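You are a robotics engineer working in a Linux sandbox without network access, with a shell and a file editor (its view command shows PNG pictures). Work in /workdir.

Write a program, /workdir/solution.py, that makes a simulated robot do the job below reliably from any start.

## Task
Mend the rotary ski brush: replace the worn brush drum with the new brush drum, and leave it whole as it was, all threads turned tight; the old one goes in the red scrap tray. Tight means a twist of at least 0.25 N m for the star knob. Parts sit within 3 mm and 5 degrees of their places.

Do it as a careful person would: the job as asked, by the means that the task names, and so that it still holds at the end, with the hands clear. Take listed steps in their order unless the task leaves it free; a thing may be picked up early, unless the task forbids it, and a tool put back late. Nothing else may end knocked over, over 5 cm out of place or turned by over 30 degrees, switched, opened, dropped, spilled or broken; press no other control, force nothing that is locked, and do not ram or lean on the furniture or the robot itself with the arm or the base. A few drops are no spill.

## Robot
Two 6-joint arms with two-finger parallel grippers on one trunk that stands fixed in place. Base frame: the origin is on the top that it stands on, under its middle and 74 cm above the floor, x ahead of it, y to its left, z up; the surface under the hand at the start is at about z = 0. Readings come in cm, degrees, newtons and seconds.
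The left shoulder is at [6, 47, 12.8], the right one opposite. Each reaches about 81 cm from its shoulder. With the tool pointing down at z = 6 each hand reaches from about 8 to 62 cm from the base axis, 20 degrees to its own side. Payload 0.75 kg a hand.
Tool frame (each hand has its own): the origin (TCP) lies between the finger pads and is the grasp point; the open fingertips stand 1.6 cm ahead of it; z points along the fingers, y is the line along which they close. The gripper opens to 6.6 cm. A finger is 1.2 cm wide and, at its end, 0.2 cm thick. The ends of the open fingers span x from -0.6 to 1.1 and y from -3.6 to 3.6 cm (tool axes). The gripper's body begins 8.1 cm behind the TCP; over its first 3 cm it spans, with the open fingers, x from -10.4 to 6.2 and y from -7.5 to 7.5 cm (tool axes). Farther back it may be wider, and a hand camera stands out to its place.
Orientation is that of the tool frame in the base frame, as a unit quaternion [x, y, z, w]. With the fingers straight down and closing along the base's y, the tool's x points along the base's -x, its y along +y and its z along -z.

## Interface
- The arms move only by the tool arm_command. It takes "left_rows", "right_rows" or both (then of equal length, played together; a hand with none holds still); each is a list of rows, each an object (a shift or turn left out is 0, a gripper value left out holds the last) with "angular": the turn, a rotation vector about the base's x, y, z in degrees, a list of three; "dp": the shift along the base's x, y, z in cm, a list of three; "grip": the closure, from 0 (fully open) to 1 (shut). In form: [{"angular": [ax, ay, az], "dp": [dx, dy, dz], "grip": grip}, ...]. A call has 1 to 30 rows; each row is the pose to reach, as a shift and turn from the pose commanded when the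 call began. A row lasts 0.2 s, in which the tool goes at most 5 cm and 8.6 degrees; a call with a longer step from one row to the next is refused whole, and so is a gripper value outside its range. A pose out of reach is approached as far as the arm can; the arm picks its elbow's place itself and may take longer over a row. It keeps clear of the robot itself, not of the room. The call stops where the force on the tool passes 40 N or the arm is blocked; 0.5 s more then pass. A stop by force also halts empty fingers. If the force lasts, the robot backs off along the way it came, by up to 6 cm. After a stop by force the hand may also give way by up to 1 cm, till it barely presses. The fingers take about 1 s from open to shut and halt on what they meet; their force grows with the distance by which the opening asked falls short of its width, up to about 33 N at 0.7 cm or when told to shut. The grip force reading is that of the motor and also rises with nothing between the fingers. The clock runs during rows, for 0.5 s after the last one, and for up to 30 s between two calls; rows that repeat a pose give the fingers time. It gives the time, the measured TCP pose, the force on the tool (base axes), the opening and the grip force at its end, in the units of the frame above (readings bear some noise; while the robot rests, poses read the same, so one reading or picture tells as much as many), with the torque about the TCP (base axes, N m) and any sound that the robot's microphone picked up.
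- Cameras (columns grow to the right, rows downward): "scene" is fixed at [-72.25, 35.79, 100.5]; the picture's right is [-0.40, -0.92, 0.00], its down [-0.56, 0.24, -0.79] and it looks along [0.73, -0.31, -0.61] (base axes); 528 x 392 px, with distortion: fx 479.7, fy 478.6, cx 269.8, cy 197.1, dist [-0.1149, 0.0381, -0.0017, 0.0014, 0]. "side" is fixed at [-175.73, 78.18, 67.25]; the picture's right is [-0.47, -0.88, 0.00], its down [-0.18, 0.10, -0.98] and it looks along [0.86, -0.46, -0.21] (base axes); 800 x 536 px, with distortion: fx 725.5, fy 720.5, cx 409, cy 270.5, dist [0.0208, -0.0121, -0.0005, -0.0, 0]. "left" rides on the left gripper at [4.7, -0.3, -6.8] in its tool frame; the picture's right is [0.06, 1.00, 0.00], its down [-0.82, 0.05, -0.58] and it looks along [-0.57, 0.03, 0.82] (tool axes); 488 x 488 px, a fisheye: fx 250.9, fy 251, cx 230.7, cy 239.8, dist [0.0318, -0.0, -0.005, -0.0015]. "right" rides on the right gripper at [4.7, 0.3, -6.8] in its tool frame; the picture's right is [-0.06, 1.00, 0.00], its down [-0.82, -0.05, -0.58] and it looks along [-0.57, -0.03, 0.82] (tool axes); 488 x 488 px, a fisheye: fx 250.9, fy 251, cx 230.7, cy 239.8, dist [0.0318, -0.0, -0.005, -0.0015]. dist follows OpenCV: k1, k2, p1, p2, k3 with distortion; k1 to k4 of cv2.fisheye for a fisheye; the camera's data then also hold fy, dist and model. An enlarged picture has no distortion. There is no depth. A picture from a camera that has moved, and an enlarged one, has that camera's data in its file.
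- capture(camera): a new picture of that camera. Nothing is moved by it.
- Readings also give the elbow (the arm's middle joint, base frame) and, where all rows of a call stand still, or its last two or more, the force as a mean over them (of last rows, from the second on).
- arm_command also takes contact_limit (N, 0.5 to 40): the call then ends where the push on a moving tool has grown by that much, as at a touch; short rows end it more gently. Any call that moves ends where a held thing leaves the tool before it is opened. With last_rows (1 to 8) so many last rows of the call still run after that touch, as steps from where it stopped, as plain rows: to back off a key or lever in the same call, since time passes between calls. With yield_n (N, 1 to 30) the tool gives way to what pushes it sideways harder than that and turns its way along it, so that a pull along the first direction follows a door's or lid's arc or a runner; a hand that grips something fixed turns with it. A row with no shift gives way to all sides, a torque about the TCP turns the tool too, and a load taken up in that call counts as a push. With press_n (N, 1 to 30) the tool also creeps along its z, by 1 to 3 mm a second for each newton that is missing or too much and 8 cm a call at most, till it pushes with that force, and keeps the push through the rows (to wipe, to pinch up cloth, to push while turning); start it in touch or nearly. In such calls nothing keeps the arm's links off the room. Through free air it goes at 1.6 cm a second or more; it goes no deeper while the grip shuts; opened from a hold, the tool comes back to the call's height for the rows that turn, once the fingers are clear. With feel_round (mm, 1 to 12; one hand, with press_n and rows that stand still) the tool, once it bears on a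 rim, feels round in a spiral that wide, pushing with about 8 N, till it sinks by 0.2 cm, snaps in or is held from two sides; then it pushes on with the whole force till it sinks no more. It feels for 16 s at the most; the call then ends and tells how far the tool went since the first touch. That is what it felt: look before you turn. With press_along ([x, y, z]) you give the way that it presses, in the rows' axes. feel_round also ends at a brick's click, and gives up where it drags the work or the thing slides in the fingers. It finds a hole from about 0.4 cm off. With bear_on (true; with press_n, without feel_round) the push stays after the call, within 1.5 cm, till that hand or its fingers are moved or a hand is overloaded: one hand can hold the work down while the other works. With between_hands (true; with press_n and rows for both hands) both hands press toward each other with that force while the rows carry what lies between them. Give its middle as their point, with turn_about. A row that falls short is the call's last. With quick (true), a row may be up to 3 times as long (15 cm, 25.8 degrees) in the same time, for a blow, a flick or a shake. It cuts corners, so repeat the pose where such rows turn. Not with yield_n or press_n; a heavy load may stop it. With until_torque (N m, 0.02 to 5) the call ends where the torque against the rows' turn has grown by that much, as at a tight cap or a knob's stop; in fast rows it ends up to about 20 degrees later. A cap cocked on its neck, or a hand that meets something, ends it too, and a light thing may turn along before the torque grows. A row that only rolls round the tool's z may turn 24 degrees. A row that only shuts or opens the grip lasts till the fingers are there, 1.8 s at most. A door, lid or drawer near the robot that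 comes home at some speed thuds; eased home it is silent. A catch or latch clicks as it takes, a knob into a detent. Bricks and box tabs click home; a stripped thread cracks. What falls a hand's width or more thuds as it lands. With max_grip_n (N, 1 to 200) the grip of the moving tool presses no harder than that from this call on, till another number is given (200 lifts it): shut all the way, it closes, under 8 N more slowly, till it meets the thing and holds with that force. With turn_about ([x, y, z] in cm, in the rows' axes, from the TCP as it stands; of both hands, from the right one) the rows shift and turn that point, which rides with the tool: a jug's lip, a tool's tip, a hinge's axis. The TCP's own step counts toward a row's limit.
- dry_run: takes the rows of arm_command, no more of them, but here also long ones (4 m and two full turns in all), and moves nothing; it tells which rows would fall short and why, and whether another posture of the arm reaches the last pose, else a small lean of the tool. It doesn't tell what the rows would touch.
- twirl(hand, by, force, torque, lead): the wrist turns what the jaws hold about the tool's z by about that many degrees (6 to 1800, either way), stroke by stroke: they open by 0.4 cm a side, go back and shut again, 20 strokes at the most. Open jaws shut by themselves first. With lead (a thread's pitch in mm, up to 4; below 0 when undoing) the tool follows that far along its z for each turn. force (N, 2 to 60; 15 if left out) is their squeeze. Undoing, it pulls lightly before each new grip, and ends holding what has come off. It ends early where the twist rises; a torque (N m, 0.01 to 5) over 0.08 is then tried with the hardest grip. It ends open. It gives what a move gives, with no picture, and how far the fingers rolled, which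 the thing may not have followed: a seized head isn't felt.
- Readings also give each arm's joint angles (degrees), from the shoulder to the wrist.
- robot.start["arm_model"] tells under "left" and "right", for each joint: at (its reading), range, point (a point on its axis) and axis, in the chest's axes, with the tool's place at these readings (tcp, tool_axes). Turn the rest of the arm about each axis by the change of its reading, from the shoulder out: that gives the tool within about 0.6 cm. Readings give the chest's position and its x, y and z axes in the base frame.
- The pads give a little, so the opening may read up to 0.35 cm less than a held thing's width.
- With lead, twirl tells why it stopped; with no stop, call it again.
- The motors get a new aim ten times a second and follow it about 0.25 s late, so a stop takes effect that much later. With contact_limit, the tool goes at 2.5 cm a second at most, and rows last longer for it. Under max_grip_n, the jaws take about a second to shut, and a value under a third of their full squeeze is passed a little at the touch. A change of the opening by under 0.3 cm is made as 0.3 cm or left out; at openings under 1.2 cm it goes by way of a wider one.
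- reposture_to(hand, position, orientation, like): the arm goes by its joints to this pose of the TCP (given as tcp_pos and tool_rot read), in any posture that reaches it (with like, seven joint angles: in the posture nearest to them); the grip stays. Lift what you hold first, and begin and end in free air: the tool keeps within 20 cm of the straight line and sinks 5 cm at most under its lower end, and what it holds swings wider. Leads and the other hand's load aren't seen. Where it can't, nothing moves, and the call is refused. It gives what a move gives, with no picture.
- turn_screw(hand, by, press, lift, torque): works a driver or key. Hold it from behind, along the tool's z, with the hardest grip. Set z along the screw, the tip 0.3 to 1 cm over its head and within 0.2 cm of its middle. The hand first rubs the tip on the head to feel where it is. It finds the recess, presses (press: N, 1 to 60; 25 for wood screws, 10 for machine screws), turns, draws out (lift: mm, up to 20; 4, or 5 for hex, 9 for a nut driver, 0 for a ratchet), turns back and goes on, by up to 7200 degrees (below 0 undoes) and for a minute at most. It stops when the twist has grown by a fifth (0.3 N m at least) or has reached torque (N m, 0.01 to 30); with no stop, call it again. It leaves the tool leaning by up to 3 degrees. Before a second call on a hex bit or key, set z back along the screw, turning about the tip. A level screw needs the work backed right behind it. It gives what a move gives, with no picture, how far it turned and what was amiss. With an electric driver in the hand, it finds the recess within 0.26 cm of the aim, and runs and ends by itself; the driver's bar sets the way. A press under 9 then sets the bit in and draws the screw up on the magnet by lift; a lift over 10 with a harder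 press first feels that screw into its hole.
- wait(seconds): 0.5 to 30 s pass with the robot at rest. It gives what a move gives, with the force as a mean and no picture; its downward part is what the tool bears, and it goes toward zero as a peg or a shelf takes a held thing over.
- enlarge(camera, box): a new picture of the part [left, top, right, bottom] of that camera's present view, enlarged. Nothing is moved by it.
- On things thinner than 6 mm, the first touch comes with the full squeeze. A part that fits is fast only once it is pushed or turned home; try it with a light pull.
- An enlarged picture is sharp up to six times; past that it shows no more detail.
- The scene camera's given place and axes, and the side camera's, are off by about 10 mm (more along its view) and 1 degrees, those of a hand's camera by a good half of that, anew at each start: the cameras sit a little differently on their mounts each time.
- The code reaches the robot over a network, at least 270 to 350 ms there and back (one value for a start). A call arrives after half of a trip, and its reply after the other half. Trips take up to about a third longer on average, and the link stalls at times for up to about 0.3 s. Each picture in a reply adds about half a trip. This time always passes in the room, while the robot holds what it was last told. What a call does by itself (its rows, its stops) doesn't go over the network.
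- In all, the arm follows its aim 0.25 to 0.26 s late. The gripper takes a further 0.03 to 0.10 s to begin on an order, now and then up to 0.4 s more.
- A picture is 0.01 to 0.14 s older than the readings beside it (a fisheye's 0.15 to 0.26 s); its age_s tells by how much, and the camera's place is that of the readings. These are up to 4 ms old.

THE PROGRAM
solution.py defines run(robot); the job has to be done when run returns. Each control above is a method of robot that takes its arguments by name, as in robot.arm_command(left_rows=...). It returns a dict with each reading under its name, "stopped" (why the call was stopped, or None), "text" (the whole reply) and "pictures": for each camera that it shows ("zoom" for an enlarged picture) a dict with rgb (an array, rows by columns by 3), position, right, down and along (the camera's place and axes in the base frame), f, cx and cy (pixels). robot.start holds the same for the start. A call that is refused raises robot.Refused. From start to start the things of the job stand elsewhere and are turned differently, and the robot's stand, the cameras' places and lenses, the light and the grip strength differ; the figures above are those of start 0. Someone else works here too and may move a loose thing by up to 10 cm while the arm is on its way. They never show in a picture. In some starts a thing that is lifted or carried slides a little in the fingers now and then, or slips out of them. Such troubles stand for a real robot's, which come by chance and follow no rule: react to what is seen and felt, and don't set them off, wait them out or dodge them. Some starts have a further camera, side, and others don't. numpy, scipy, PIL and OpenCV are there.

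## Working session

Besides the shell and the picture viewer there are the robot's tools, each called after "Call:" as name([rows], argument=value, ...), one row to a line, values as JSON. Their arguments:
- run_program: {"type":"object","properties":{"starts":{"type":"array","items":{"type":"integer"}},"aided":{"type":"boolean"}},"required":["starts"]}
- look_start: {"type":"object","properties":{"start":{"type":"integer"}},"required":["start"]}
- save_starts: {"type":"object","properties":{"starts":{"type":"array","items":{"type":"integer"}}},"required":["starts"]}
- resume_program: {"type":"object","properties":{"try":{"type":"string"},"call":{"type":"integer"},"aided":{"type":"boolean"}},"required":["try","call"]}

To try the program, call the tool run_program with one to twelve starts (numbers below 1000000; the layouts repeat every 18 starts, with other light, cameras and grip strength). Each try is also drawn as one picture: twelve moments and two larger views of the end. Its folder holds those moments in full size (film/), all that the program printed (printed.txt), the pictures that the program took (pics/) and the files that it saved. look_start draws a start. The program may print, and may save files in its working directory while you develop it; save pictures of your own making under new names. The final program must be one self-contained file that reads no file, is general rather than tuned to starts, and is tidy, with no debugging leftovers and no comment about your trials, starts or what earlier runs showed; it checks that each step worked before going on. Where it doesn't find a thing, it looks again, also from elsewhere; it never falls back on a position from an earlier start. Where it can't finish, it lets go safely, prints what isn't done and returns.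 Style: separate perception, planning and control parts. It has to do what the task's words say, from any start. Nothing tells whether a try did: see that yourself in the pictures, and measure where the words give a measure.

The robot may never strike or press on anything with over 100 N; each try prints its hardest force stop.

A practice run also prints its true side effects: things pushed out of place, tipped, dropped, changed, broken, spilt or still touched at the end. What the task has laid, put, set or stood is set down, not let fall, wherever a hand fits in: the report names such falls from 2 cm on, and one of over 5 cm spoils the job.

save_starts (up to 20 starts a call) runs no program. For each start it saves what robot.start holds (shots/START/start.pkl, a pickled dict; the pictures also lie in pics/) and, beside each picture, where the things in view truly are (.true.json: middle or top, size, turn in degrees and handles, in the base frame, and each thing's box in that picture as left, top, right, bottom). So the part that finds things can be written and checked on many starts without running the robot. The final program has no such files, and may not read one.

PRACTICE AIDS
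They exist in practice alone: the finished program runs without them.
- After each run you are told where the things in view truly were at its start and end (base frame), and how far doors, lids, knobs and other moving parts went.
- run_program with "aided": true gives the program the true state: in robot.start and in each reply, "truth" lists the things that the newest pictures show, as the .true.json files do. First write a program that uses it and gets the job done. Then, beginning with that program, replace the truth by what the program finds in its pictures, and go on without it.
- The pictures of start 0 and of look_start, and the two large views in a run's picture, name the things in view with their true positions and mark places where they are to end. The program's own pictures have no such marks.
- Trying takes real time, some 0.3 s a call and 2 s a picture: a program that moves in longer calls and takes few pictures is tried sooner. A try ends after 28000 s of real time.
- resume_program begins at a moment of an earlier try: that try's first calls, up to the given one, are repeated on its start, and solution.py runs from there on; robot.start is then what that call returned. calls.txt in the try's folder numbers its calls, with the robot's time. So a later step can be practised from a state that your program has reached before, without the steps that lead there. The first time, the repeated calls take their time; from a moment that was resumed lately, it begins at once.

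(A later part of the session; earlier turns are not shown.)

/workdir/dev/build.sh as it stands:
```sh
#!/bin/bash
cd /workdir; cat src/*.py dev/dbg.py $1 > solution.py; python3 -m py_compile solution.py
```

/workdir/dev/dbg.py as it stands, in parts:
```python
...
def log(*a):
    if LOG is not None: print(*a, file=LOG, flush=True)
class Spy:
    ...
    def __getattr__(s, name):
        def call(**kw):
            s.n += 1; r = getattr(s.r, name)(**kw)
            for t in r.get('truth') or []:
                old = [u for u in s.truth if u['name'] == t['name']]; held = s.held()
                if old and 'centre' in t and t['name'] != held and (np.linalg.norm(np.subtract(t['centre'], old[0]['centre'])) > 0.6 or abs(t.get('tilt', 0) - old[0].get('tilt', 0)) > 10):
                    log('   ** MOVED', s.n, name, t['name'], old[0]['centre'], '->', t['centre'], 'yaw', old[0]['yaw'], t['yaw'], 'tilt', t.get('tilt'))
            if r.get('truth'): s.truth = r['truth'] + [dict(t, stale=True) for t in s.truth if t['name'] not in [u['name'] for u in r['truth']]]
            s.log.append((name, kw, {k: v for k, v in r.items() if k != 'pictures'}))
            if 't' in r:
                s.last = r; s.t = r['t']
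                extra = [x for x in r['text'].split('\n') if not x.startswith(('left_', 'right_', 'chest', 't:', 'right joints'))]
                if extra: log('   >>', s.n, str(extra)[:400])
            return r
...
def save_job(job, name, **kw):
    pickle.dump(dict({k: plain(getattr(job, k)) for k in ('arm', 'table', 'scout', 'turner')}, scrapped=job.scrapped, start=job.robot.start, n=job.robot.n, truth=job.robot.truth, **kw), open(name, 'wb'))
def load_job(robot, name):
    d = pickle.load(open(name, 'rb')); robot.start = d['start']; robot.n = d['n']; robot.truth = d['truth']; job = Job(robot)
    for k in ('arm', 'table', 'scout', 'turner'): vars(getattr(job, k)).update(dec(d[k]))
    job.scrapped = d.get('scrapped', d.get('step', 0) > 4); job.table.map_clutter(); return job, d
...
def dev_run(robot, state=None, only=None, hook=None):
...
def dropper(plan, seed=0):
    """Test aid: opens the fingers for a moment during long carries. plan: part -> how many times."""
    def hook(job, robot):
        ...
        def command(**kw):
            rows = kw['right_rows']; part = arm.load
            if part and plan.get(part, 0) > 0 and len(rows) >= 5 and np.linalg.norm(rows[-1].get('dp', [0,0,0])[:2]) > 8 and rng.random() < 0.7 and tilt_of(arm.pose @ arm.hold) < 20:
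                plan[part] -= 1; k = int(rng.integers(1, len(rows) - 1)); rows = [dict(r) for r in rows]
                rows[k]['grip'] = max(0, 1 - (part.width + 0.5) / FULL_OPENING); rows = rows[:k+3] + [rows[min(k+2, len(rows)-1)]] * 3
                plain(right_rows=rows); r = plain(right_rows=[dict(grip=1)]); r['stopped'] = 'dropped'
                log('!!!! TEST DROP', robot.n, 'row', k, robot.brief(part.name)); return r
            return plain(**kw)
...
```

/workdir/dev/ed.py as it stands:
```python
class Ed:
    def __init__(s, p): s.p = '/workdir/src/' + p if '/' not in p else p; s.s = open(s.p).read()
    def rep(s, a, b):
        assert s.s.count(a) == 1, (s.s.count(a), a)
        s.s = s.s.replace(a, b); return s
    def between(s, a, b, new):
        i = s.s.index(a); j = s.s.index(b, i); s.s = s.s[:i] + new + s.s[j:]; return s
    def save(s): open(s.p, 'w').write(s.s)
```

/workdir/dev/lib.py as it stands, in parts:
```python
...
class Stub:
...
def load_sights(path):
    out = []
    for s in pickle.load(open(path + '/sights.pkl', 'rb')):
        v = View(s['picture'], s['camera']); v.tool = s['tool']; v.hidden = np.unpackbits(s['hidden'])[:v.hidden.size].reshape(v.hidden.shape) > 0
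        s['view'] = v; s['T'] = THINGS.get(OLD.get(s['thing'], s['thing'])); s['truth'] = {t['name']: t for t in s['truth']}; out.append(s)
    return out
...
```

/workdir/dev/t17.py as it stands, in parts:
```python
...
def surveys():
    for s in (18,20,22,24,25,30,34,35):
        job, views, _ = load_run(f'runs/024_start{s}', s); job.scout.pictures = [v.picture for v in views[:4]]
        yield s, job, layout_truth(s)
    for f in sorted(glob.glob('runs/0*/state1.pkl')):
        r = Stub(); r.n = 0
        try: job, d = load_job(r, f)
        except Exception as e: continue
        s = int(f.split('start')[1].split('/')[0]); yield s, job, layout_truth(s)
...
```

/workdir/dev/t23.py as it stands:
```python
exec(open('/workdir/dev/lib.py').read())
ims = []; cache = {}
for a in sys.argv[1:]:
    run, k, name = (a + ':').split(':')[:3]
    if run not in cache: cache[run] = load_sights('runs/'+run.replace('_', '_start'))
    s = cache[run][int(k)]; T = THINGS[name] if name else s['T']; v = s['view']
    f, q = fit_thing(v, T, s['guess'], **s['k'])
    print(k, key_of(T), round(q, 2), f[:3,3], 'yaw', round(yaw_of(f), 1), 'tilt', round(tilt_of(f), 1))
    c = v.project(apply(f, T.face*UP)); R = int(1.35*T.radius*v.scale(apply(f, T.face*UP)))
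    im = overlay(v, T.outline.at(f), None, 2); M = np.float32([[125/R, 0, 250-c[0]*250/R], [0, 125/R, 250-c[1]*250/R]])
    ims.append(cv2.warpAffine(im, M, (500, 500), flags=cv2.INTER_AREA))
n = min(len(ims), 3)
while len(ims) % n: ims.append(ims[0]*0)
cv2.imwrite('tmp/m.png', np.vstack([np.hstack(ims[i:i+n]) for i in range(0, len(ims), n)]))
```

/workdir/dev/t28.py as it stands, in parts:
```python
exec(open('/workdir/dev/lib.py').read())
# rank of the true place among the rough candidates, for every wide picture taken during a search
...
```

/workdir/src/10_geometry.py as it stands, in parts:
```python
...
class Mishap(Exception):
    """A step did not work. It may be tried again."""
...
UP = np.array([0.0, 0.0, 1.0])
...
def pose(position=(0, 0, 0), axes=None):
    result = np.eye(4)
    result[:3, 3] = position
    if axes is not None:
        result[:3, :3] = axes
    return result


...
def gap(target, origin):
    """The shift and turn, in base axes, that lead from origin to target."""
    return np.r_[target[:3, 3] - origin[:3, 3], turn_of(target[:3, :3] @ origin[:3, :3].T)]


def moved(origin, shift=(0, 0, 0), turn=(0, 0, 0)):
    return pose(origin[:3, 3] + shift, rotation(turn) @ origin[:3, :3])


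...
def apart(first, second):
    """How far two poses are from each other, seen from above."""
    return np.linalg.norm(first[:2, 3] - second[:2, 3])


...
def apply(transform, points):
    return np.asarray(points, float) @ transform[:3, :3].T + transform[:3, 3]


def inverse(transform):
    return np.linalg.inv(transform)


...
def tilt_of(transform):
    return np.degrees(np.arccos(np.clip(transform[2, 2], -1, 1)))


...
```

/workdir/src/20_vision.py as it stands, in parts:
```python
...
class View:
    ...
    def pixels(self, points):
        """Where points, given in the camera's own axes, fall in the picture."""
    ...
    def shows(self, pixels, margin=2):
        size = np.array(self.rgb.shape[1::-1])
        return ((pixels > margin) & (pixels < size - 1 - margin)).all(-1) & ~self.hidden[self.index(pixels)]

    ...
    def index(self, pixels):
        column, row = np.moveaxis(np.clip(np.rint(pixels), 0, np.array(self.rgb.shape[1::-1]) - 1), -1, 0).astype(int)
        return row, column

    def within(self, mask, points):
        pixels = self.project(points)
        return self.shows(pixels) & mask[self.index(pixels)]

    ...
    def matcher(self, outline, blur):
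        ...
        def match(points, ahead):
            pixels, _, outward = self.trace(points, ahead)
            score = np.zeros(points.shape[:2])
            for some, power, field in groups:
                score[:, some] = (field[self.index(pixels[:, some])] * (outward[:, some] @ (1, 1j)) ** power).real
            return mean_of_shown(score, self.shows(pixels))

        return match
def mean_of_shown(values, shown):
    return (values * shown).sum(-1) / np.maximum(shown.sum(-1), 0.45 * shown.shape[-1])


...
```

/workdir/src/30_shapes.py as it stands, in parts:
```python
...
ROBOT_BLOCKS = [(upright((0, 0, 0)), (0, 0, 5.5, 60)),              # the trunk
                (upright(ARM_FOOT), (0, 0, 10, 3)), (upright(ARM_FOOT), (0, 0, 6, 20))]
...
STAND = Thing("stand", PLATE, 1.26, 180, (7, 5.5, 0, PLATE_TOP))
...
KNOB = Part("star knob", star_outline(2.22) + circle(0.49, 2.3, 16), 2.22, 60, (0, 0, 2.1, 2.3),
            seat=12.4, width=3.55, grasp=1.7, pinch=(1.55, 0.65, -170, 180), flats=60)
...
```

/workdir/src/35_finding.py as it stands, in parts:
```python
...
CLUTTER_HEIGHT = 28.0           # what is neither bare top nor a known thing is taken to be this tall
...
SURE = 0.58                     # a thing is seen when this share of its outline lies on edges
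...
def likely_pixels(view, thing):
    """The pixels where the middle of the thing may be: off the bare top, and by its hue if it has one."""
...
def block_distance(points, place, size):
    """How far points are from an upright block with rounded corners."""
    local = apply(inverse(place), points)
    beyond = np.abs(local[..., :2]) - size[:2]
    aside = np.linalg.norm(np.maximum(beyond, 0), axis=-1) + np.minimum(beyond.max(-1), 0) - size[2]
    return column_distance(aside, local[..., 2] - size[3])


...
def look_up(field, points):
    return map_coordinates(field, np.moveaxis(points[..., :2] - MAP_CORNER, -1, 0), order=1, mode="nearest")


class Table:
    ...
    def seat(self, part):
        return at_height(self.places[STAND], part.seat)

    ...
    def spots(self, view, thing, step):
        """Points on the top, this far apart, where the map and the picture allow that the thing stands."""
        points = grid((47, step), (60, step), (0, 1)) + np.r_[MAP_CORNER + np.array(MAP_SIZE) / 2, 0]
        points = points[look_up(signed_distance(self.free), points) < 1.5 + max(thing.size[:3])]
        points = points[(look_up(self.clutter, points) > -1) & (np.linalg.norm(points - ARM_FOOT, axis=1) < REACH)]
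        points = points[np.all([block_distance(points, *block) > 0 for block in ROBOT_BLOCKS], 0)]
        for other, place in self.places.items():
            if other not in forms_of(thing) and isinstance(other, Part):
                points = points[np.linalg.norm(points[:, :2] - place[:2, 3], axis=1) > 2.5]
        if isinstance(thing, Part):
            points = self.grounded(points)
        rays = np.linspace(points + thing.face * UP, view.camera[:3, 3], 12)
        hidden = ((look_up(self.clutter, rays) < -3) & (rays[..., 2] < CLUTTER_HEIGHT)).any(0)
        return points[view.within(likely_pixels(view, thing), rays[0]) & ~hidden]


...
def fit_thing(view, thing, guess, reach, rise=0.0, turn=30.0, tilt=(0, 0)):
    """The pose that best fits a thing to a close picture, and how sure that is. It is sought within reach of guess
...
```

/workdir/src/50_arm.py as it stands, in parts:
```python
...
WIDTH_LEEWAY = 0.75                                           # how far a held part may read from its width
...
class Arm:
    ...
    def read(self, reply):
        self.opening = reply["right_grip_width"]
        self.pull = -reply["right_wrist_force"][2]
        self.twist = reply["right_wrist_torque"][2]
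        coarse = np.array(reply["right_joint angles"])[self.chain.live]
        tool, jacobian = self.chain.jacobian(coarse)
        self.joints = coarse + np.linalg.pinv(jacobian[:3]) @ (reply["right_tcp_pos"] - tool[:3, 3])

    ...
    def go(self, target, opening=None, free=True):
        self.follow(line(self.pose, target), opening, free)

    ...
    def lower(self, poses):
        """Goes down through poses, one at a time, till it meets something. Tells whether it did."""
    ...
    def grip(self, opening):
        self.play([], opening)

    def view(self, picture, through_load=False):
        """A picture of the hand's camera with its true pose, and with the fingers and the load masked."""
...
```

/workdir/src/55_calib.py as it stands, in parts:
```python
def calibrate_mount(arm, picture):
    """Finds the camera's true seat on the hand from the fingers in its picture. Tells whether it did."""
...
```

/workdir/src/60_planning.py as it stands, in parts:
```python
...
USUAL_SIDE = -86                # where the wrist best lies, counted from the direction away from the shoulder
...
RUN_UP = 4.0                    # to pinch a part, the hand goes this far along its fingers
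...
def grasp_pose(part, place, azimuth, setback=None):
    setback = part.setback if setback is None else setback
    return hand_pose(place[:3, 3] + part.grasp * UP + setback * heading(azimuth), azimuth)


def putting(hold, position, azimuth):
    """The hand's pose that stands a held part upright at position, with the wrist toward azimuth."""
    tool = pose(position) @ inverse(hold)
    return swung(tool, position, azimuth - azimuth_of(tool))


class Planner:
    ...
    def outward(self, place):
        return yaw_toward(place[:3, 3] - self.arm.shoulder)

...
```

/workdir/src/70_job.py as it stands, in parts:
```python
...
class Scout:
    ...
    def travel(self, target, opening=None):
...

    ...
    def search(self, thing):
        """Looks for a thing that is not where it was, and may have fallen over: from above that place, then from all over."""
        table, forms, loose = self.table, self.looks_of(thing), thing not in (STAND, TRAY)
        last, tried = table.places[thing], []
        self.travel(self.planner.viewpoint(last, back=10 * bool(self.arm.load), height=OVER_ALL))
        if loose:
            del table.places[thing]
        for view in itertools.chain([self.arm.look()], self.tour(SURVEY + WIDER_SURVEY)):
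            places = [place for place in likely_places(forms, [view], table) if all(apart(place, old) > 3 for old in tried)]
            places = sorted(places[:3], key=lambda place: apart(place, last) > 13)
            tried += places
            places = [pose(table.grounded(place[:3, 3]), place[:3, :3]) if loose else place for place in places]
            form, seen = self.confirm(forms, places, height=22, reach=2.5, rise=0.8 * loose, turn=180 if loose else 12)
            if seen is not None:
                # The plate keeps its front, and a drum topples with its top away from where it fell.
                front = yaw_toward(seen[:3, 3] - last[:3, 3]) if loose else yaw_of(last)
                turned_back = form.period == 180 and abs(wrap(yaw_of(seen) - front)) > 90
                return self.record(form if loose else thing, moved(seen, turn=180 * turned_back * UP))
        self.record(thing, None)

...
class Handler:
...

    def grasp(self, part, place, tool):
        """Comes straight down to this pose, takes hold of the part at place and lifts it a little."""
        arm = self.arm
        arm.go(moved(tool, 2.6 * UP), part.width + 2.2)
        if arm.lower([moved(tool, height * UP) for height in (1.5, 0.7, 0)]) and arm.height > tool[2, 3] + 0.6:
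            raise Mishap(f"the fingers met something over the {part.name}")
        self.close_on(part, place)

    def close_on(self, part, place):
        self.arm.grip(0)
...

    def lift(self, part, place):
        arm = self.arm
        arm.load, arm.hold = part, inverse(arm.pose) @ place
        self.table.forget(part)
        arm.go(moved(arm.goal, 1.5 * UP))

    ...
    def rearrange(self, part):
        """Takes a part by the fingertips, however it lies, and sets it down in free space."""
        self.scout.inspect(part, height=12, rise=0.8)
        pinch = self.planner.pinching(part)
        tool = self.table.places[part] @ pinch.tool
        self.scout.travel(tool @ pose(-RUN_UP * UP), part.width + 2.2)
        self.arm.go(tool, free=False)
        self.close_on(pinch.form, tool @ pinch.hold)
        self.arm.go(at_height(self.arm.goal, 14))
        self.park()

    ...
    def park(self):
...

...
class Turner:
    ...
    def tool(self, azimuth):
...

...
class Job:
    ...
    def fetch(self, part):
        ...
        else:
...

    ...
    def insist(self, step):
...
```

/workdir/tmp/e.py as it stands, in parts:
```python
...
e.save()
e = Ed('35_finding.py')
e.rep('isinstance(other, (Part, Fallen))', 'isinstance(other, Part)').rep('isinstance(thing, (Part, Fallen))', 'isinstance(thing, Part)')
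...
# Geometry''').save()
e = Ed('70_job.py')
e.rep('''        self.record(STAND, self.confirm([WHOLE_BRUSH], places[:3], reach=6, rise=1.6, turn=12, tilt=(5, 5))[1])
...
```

```bash
cd /workdir && python3 - <<'EOF'
import sys; sys.path.insert(0, 'dev')
from ed import Ed
Ed('20_vision.py').rep('''            score = np.zeros(points.shape[:2])
            for some, power, field in groups:
                score[:, some] = (field[self.index(pixels[:, some])] * (outward[:, some] @ (1, 1j)) ** power).real
            return mean_of_shown(score, self.shows(pixels))
''', '''            score, shown = np.zeros(points.shape[:2]), self.shows(pixels)
            for some, power, field in groups:
                directions = (outward[:, some] @ (1, 1j)) ** power
                if power == 2:                  # so that a mere straight edge or a grain scores nothing
                    directions -= mean_of_shown(directions, shown[:, some])[:, None]
                score[:, some] = (field[self.index(pixels[:, some])] * directions).real
            return mean_of_shown(score, shown)
''').save()
Ed('35_finding.py').rep('(look_up(self.clutter, points) > -1)', '(look_up(self.clutter, points) > 0.5)').save()
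EOF
(timeout 500 python3 dev/t28.py 038_138 038_139 038_140 > tmp/a.txt 2>&1 &) ; timeout 500 python3 dev/t28.py 038_141 038_142 038_143 > tmp/b.txt 2>&1; sleep 3; cat tmp/a.txt tmp/b.txt
```

```text
038_139 173 star knob [ 35.2 -30.5   1.2] t180 dist 4 rank 0 of 9 [] 7s
038_139 181 star knob [ 35.2 -30.5   1.2] t180 dist 10 rank 0 of 8 [] 7s
038_139 192 star knob [ 35.2 -30.5   1.2] t180 dist 9 rank 0 of 6 [] 6s
038_139 203 star knob [ 35.2 -30.5   1.2] t180 dist 22 rank 1 of 7 [[-4, -45]] 5s
038_139 230 star knob [ 42.  -39.2   1.2] t0 dist 10 rank 0 of 8 [] 7s
038_139 240 star knob [ 42.  -39.2   1.2] t0 dist 3 rank 0 of 8 [] 5s
038_139 267 star knob [ 41.2 -38.2   1.5] t40 dist 2 rank 1 of 6 [[16, -35]] 5s
038_139 278 star knob [ 41.2 -38.2   1.5] t40 dist 3 rank 0 of 8 [] 5s
038_139 286 star knob [ 41.2 -38.2   1.5] t40 dist 18 rank 0 of 5 [] 5s
038_139 297 star knob [ 41.2 -38.2   1.5] t40 dist 30 rank 1 of 8 [[-4, -44]] 3s
038_140 173 star knob [ 20.3 -23.1   1.2] t180 dist 10 rank 0 of 7 [] 5s
038_140 202 star knob [ 20.3 -23.1   1.2] t180 dist 25 rank 1 of 6 [[-5, 2]] 7s
038_140 213 star knob [ 20.3 -23.1   1.2] t180 dist 13 rank 0 of 6 [] 5s
038_141 149 star knob [10.2 -4.5  1.2] t180 dist 35 rank 4 of 8 [[-7, 4], [0, -9], [-11, 6]] 4s
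038_141 160 star knob [10.2 -4.5  1.2] t180 dist 45 rank 5 of 7 [[-9, 6], [32, -25], [18, -27]] 3s
038_141 167 star knob [10.2 -4.5  1.2] t180 dist 29 rank 0 of 7 [] 4s
038_142 149 star knob [ 30.5 -26.8   1.7] t59 dist 9 rank 2 of 8 [[28, -13], [-6, -47]] 8s
038_142 160 star knob [ 30.5 -26.8   1.7] t59 dist 16 rank 1 of 9 [[-7, 5]] 6s
038_142 165 star knob [ 30.5 -26.8   1.7] t59 dist 6 rank 1 of 7 [[-6, 1]] 5s
038_142 178 star knob [ 30.5 -26.8   1.7] t59 dist 16 rank 7 of 9 [[34, -20], [-4, -4], [1, -12]] 4s
038_143 173 star knob [ 32.8 -45.3   1.6] t50 dist 11 rank 6 of 9 [[-8, -38], [-12, 13], [-2, -7]] 4s
038_143 184 star knob [ 32.8 -45.3   1.6] t50 dist 7 rank 0 of 7 [] 4s
038_143 196 star knob [ 32.8 -45.3   1.6] t50 dist 23 rank 0 of 7 [] 4s
038_143 208 star knob [ 32.8 -45.3   1.6] t50 dist 29 rank 0 of 7 [] 3s
038_143 309 star knob [ 42.1 -53.8   1.8] t90 dist 5 rank 4 of 8 [[6, -18], [25, -10], [-7, 3]] 4s
038_143 324 star knob [ 42.1 -53.8   1.8] t90 dist 14 rank 5 of 9 [[-12, 8], [25, -11], [1, -6]] 4s
038_143 336 star knob [ 42.1 -53.8   1.8] t90 dist 32 rank 1 of 6 [[2, -15]] 4s
038_143 344 star knob [ 42.1 -53.8   1.8] t90 dist 41 rank 0 of 9 [] 3s
038_143 460 star knob [ 14.6 -21.2   3. ] t0 dist 6 rank 0 of 8 [] 3s
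[6 3 1 0 2 2 1 1]
```

```bash
cd /workdir && python3 - <<'EOF'
import sys; sys.path.insert(0, 'dev')
from ed import Ed
Ed('35_finding.py').rep('''        points = points[np.all([block_distance(points, *block) > 0 for block in ROBOT_BLOCKS], 0)]
''', '').rep('''        hidden = ((look_up(self.clutter, rays) < -3) & (rays[..., 2] < CLUTTER_HEIGHT)).any(0)
        return points[view.within(likely_pixels(view, thing), rays[0]) & ~hidden]
''', '''        hidden = (look_up(self.clutter, rays) < -3) & (rays[..., 2] < CLUTTER_HEIGHT)
        hidden |= np.any([block_distance(rays, *block) < 1.5 for block in ROBOT_BLOCKS], 0)
        return points[view.within(likely_pixels(view, thing), rays[0]) & ~hidden.any(0)]
''').save()
e = Ed('70_job.py')
e.rep('places = sorted(places[:3], key=lambda place: apart(place, last) > 13)', 'places = sorted(places, key=lambda place: apart(place, last) > 14)[:3]')
e.between('    def grasp(self, part, place, tool):', '    def lift(self', '''    def grasp(self, part, place, tool, side=UP):
        """Comes straight to this pose from that side, takes hold of the part at place and lifts it a little."""
        arm = self.arm
        arm.go(moved(tool, 2.6 * side), part.width + 2.2)
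        if arm.lower([moved(tool, far * side) for far in (1.5, 0.7, 0)]) and arm.height > tool[2, 3] + 0.6:
            raise Mishap(f"the fingers met something over the {part.name}")
        arm.grip(0)
        if abs(arm.opening - part.width) > WIDTH_LEEWAY:
            raise Mishap(f"the fingers missed the {part.name}")
        self.lift(part, place)

''')
e.rep('''        self.scout.travel(tool @ pose(-RUN_UP * UP), part.width + 2.2)
        self.arm.go(tool, free=False)
        self.close_on(pinch.form, tool @ pinch.hold)
''', '''        self.scout.travel(tool @ pose(-RUN_UP * UP), part.width + 2.2)
        self.grasp(pinch.form, tool @ pinch.hold, tool, side=-tool[:3, 2])
''').save()
EOF
python3 dev/t23.py 038_140:91:Ktip 038_141:39:Ktip 038_142:59:Ktip 038_143:106:Ktip 036_108:120:Kside 036_108:156:Kside 036_108:134:Kside 036_111:46:Wside 036_111:88:Wside 036_111:76:Wside 036_108:98:Kside; ls dev/t1[0-9].py; head -30 dev/t15.py
```

```text
91 Ktip 0.25 [-14.58 -32.68   0.92] yaw -121.3 tilt 7.9
39 Ktip 0.19 [-11.44 -35.91   0.09] yaw -177.5 tilt 2.7
59 Ktip 0.21 [-12.69 -32.88  -0.19] yaw -84.0 tilt 8.0
106 Ktip 0.78 [ 32.1  -45.48  -0.6 ] yaw 155.7 tilt 0.1
120 Kside 0.28 [ 48.94 -68.73   1.37] yaw 133.7 tilt 15.4
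156 Kside 0.49 [ 53.63 -64.82   0.49] yaw -46.0 tilt 1.4
134 Kside 0.57 [-1.58  1.61  0.31] yaw 89.0 tilt 6.7
46 Wside 0.73 [ 15.18 -11.68   0.24] yaw 48.3 tilt 1.0
88 Wside 0.89 [ 16.   -10.68   0.2 ] yaw 48.3 tilt 2.1
76 Wside 0.81 [ 15.38 -10.9    0.35] yaw 48.4 tilt 11.0
98 Kside 0.82 [ 10.52 -23.13  -0.2 ] yaw -47.8 tilt 5.9
dev/t10.py
dev/t11.py
dev/t12.py
dev/t13.py
dev/t14.py
dev/t15.py
dev/t16.py
dev/t17.py
dev/t18.py
dev/t19.py
import pickle, sys
log = pickle.load(open(f'/workdir/runs/{sys.argv[1]}/calls.pkl','rb'))
names = sys.argv[4:] or ['star knob','brush stand']
for n in range(int(sys.argv[2]), int(sys.argv[3])+1):
    name, kw, r = log[n-1]
    if 't' not in r: print(n, name); continue
    T = {t['name']: t for t in r.get('truth') or []}
    print(n, name, r['t'], r['right_tcp_pos'], r['right_grip_width'], r['right_wrist_force'], r['right_wrist_torque'], '|', ' | '.join(f"{T[k].get('centre')} y{T[k]['yaw']} t{T[k].get('tilt')} f{T[k].get('foot_top_z')}" for k in names if k in T))
```

```bash
cd /workdir && cat > dev/t29.py <<'EOF'
exec(open('/workdir/dev/lib.py').read())
# do the logged sights, and the camera mount, come out the same with the present code?
for run in sys.argv[1:]:
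    path = 'runs/' + run.replace('_', '_start'); S = load_sights(path); bad = 0
    r = Stub(); r.n = 0; job, d = load_job(r, path + '/state1.pkl'); old = job.arm.mount.copy(); job.arm.opening = d['start']['right_grip_width']
    ok = calibrate_mount(job.arm, d['start']['pictures']['right']); print(run, 'mount', ok, gap(job.arm.mount, old))
    for k, s in enumerate(S):
        if s['T'].fallen: continue
        f, q = fit_thing(s['view'], s['T'], s['guess'], **s['k']); dd = np.linalg.norm(apply(f, s['T'].face*UP) - apply(s['found'], s['T'].face*UP))
        if (q > SURE) != (s['q'] > SURE) or q > SURE and (dd > 0.12 or q < s['q'] - 0.06): bad += 1; print('  ', k, s['thing'], f"q {s['q']:.2f} -> {q:.2f} moved {gap(f, s['found'])[:3]}", s['k'])
    print(run, len(S), 'changed', bad, flush=True)
EOF
(timeout 570 python3 dev/t29.py 037_126 037_127 037_128 037_129 037_130 037_131 > tmp/a.txt 2>&1 &) ; timeout 570 python3 dev/t29.py 037_132 037_133 037_134 037_135 037_136 037_137 > tmp/b.txt 2>&1; sleep 10; cat tmp/a.txt tmp/b.txt
```

```text
037_126 mount True [0. 0. 0. 0. 0. 0.]
   30 worn drum q 0.98 -> 0.90 moved [ 0.03  0.01 -0.01] {'reach': 0.8, 'rise': 1.2, 'tilt': (5, 0)}
   41 clamp disc q 0.70 -> 0.84 moved [ 0.09 -0.01  0.19] {'reach': 0.8, 'rise': 1.2, 'tilt': (0, 0)}
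037_126 65 changed 2
037_127 mount True [0. 0. 0. 0. 0. 0.]
   29 worn drum q 0.87 -> 0.76 moved [-0.    0.   -0.06] {'reach': 0.5, 'rise': 0.8}
   61 new drum q 0.76 -> 0.86 moved [ 0.05 -0.09  0.14] {'reach': 1.5, 'turn': 12}
037_127 86 changed 2
037_128 mount True [0. 0. 0. 0. 0. 0.]
037_128 71 changed 0
037_129 mount True [0. 0. 0. 0. 0. 0.]
037_129 74 changed 0
037_130 mount True [0. 0. 0. 0. 0. 0.]
037_130 66 changed 0
037_132 mount True [-0. -0.  0. -0. -0.  0.]
037_132 66 changed 0
037_133 mount True [0. 0. 0. 0. 0. 0.]
037_133 78 changed 0
037_134 mount True [-0.  0.  0.  0. -0.  0.]
   29 worn drum q 0.88 -> 0.82 moved [-0.    0.   -0.07] {'reach': 0.5, 'rise': 0.8}
037_134 66 changed 1
037_135 mount True [0. 0. 0. 0. 0. 0.]
   46 new drum q 0.69 -> 0.00 moved [-0.01  0.04  0.01] {'reach': 2.2, 'rise': 0.8}
037_135 80 changed 1
037_136 mount True [0. 0. 0. 0. 0. 0.]
   31 worn drum q 0.97 -> 0.82 moved [ 0.04 -0.08  0.02] {'reach': 0.8, 'rise': 1.2, 'tilt': (5, 0)}
037_136 66 changed 1
037_137 mount True [0. 0. 0. 0. 0. 0.]
037_137 72 changed 0
```

```bash
cd /workdir && sed -i 's/(part.width + 0.5) \/ FULL_OPENING/(arm.opening + 0.6) \/ FULL_OPENING/; s/and tilt_of(arm.pose @ arm.hold) < 20:/and tilt_of(arm.pose @ arm.hold) < 20 and abs(tilt_of(arm.hold) - 180 + LEAN) < 12 and arm.hold[0, 2] > 0:/' dev/dbg.py && python3 - <<'EOF'
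exec(open('/workdir/dev/lib.py').read())
h = inverse(grasp_pose(KNOB, np.eye(4), 30)); print(tilt_of(h), h[0,2])
EOF
cat > dev/main_k.py <<'EOF'
def run(robot):
    global ATTEMPTS
    ATTEMPTS = 6
    def hook(job, robot):
        plan = {KNOB: 3}; dropper(plan)(job, robot)
        steps = job.steps(); log('==== first')
        job.insist(steps[0][1]); save_job(job, 'state1.pkl', step=1); log(f'==== step 1 at call {robot.n}')
        ok = job.insist(steps[1][1])
        for _ in range(3):
            if not ok or not plan[KNOB]: break
            log('==== again')
            def again():
                job.fetch(KNOB); job.scout.travel(putting(job.arm.hold, job.table.seat(KNOB)[:3, 3] + 4 * UP, job.planner.outward(job.table.places[STAND]) + USUAL_SIDE + 20)); job.handler.park()
            ok = job.insist(again)
        print('ok' if ok else 'FAILED', robot.n, robot.t); raise SystemError
    dev_run(robot, hook=hook)
EOF
dev/build.sh dev/main_k.py
```

```text
138.00000000000003 0.6691306063588581
```

Call:
run_program(starts=[139,140,141,142,143,144], aided=true)

```text
start 139: the program ran to its end; ended at 762 s after 341 calls; force stops 0; side effects: none; picture: runs/039_start139/film.png
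truly, at the start (base frame, cm): new brush drum middle [48.0, -27.9, 3.5], turned 111.0 degrees; clamp disc middle [10.6, -16.3, 10.4], turned -45.0 degrees; dust guard middle [11.5, -15.4, 7.8], turned -45.0 degrees; star knob middle [10.6, -16.3, 13.5], turned -45.0 degrees; worn brush drum middle [10.6, -16.3, 6.3], turned -45.0 degrees; scrap top [23.4, -30.3, 0.4], turned -27.0 degrees; red scrap tray middle [23.4, -30.3, 1.5], turned -27.0 degrees
truly, at the end (base frame, cm): new brush drum middle [48.0, -27.9, 3.5], turned 111.0 degrees; clamp disc middle [10.6, -16.3, 10.4], turned -45.0 degrees; dust guard middle [11.5, -15.4, 7.8], turned -45.0 degrees; star knob middle [35.5, 0.1, 1.8], turned 29.0 degrees; worn brush drum middle [10.6, -16.3, 6.3], turned -45.0 degrees; scrap top [23.1, -30.1, 0.4], turned -25.0 degrees; leaflet middle [53.7, -2.5, 13.3], turned -46.0 degrees; brush stand middle [10.6, -16.3, 6.6], turned -45.0 degrees; red scrap tray middle [23.1, -30.1, 1.5], turned -25.0 degrees
Trouble: the star knob slipped out of the fingers
Trouble: the star knob slipped out of the fingers
Trouble: the star knob slipped out of the fingers
Trouble: the hand has no room to pinch the star knob
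Trouble: the hand has no room to pinch the star knob
Trouble: the hand has no room to pinch the star knob
FAILED 341 761.3
CRASH SystemError()

start 140: the program ran to its end; ended at 795 s after 368 calls; force stops 0; side effects: none; picture: runs/039_start140/film.png
truly, at the start (base frame, cm): new brush drum middle [21.9, -6.1, 3.5], turned 61.0 degrees; clamp disc middle [10.6, -16.3, 10.4], turned -45.0 degrees; dust guard middle [11.5, -15.4, 7.8], turned -45.0 degrees; star knob middle [10.6, -16.3, 13.5], turned -45.0 degrees; worn brush drum middle [10.6, -16.3, 6.3], turned -45.0 degrees; scrap top [25.4, -32.7, 0.4], turned 122.0 degrees; red scrap tray middle [25.4, -32.7, 1.5], turned 122.0 degrees; brush stand middle [10.6, -16.3, 6.6], turned -45.0 degrees
truly, at the end (base frame, cm): new brush drum middle [21.9, -6.1, 3.5], turned 61.0 degrees; clamp disc middle [10.6, -16.3, 10.4], turned -45.0 degrees; dust guard middle [11.4, -15.4, 7.8], turned -46.0 degrees; star knob middle [37.2, -47.5, 1.2], turned 33.0 degrees; worn brush drum middle [10.6, -16.3, 6.3], turned -45.0 degrees; scrap top [25.4, -32.7, 0.4], turned 122.0 degrees; red scrap tray middle [25.4, -32.7, 1.5], turned 122.0 degrees; brush stand middle [10.6, -16.2, 6.6], turned -45.0 degrees; leaflet middle [57.7, -8.8, 13.3], turned -47.0 degrees
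Trouble: the star knob slipped out of the fingers
Trouble: the star knob slipped out of the fingers
Trouble: the star knob has tipped
Trouble: the star knob slipped out of the fingers
Trouble: the fingers missed the star knob
ok 368 793.8
CRASH SystemError()

start 141: the program ran to its end; ended at 420 s after 190 calls; force stops 0; side effects: none; picture: runs/039_start141/film.png
truly, at the start (base frame, cm): new brush drum middle [33.0, -26.3, 3.5], turned -31.0 degrees; clamp disc middle [7.1, -12.7, 10.4], turned -45.0 degrees; dust guard middle [7.9, -11.9, 7.8], turned -45.0 degrees; star knob middle [7.1, -12.7, 13.5], turned -45.0 degrees; worn brush drum middle [7.1, -12.7, 6.3], turned -45.0 degrees; scrap top [20.5, -33.1, 0.4], turned -32.0 degrees; red scrap tray middle [20.5, -33.1, 1.5], turned -32.0 degrees; brush stand middle [7.1, -12.7, 6.6], turned -45.0 degrees; leaflet middle [39.1, 2.8, 13.3], turned -34.0 degrees
truly, at the end (base frame, cm): new brush drum middle [33.0, -26.3, 3.5], turned -31.0 degrees; clamp disc middle [7.1, -12.7, 10.4], turned -45.0 degrees; dust guard middle [7.9, -11.9, 7.8], turned -45.0 degrees; star knob middle [-5.4, -19.0, 1.2], turned -40.0 degrees; worn brush drum middle [7.1, -12.7, 6.3], turned -45.0 degrees; scrap top [20.5, -33.1, 0.4], turned -32.0 degrees; brush stand middle [7.1, -12.7, 6.6], turned -45.0 degrees; red scrap tray middle [20.5, -33.1, 1.5], turned -32.0 degrees; leaflet middle [39.1, 2.8, 13.3], turned -34.0 degrees
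Trouble: the star knob slipped out of the fingers
Trouble: the hand has no room to pinch the star knob
Trouble: the hand has no room to pinch the star knob
Trouble: the hand has no room to pinch the star knob
Trouble: the hand has no room to pinch the star knob
Trouble: the hand has no room to pinch the star knob
FAILED 190 419.4
CRASH SystemError()

start 142: the program ran to its end; ended at 995 s after 418 calls; force stops 2, the hardest at 53 N; side effects: sb knob is still touched; sb scrap is still touched; picture: runs/039_start142/film.png
truly, at the start (base frame, cm): new brush drum middle [6.1, -32.8, 3.5], turned -57.0 degrees; clamp disc middle [7.1, -12.7, 10.4], turned -45.0 degrees; dust guard middle [7.9, -11.9, 7.8], turned -45.0 degrees; star knob middle [7.1, -12.7, 13.5], turned -45.0 degrees; worn brush drum middle [7.1, -12.7, 6.3], turned -45.0 degrees; scrap top [26.9, -20.0, 0.4], turned -141.0 degrees; red scrap tray middle [26.9, -20.0, 1.5], turned -141.0 degrees
truly, at the end (base frame, cm): new brush drum middle [6.1, -32.8, 3.5], turned -57.0 degrees; clamp disc middle [7.1, -12.7, 10.4], turned -45.0 degrees; dust guard middle [7.9, -11.8, 7.8], turned -45.0 degrees; star knob middle [32.9, -32.0, 3.7], turned -177.0 degrees; worn brush drum middle [7.1, -12.7, 6.3], turned -45.0 degrees; scrap top [31.1, -23.5, 0.4], turned 160.0 degrees; red scrap tray middle [31.1, -23.5, 1.5], turned 160.0 degrees; brush stand middle [7.1, -12.7, 6.6], turned -45.0 degrees; leaflet middle [49.2, -1.3, 13.3], turned -57.0 degrees
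Trouble: the star knob slipped out of the fingers
Trouble: the star knob slipped out of the fingers
Trouble: the fingers missed the star knob
Trouble: the star knob slipped out of the fingers
Trouble: the star knob has tipped
Trouble: the arm was stopped on its way
Trouble: the arm was stopped on its way
FAILED 418 994.9
CRASH SystemError()

start 143: the program ran to its end; ended at 599 s after 277 calls; force stops 0; side effects: none; picture: runs/039_start143/film.png
truly, at the start (base frame, cm): new brush drum middle [27.2, -15.3, 3.5], turned 5.0 degrees; clamp disc middle [10.6, -16.3, 10.4], turned -45.0 degrees; dust guard middle [11.5, -15.4, 7.8], turned -45.0 degrees; star knob middle [10.6, -16.3, 13.5], turned -45.0 degrees; worn brush drum middle [10.6, -16.3, 6.3], turned -45.0 degrees; scrap top [27.0, -37.8, 0.4], turned 24.0 degrees; red scrap tray middle [27.0, -37.8, 1.5], turned 24.0 degrees
truly, at the end (base frame, cm): new brush drum middle [27.2, -15.3, 3.5], turned 5.0 degrees; clamp disc middle [10.6, -16.3, 10.4], turned -45.0 degrees; dust guard middle [11.4, -15.4, 7.8], turned -42.0 degrees; star knob middle [11.2, -4.9, 1.2], turned -105.0 degrees; worn brush drum middle [10.6, -16.3, 6.3], turned -45.0 degrees; scrap top [27.0, -37.8, 0.4], turned 24.0 degrees; brush stand middle [10.6, -16.3, 6.6], turned -45.0 degrees; leaflet middle [34.1, 1.6, 13.3], turned -41.0 degrees; red scrap tray middle [27.0, -37.8, 1.5], turned 24.0 degrees; red thermal top middle [-24.5, 12.4, 2.7], its own corners (two of the hem, then the upper outer ends) [[-32.5, 17.6, 0.2], [-12.5, 6.7, 0.4], [-21.4, 8.2, 0.1], [-26.3, 12.4, 0.1]], the middle of its top edge [-16.1, 15.6, 0.2], 16% lying open
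Trouble: the star knob slipped out of the fingers
Trouble: the star knob slipped out of the fingers
Trouble: the star knob slipped out of the fingers
Trouble: the hand has no room to pinch the star knob
Trouble: the hand has no room to pinch the star knob
Trouble: the hand has no room to pinch the star knob
FAILED 277 598.5
CRASH SystemError()

start 144: the program ran to its end; ended at 945 s after 468 calls; force stops 0; side effects: none; picture: runs/039_start144/film.png
truly, at the start (base frame, cm): new brush drum middle [12.2, 0.0, 3.5], turned -148.0 degrees; clamp disc middle [3.5, -16.3, 10.4], turned -45.0 degrees; dust guard middle [4.4, -15.4, 7.8], turned -45.0 degrees; star knob middle [3.5, -16.3, 13.5], turned -45.0 degrees; worn brush drum middle [3.5, -16.3, 6.3], turned -45.0 degrees; scrap top [31.1, -26.8, 0.4], turned 177.0 degrees; red scrap tray middle [31.1, -26.8, 1.5], turned 177.0 degrees; leaflet middle [45.2, -7.3, 13.3], turned -51.0 degrees
truly, at the end (base frame, cm): new brush drum middle [12.2, 0.0, 3.5], turned -148.0 degrees; clamp disc middle [3.5, -16.2, 10.4], turned -45.0 degrees; dust guard middle [4.4, -15.4, 7.8], turned -45.0 degrees; star knob middle [6.6, -8.7, 1.9], turned 4.0 degrees; worn brush drum middle [3.5, -16.2, 6.3], turned -45.0 degrees; scrap top [31.1, -26.7, 0.4], turned 177.0 degrees; brush stand middle [3.5, -16.2, 6.6], turned -45.0 degrees; red scrap tray middle [31.1, -26.7, 1.5], turned 177.0 degrees; leaflet middle [45.2, -7.3, 13.3], turned -51.0 degrees
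Trouble: the star knob slipped out of the fingers
Trouble: the star knob does not stand
Trouble: the star knob slipped out of the fingers
Trouble: the star knob does not stand
Trouble: the star knob slipped out of the fingers
Trouble: the hand has no room to pinch the star knob
FAILED 468 944.0
CRASH SystemError()
```

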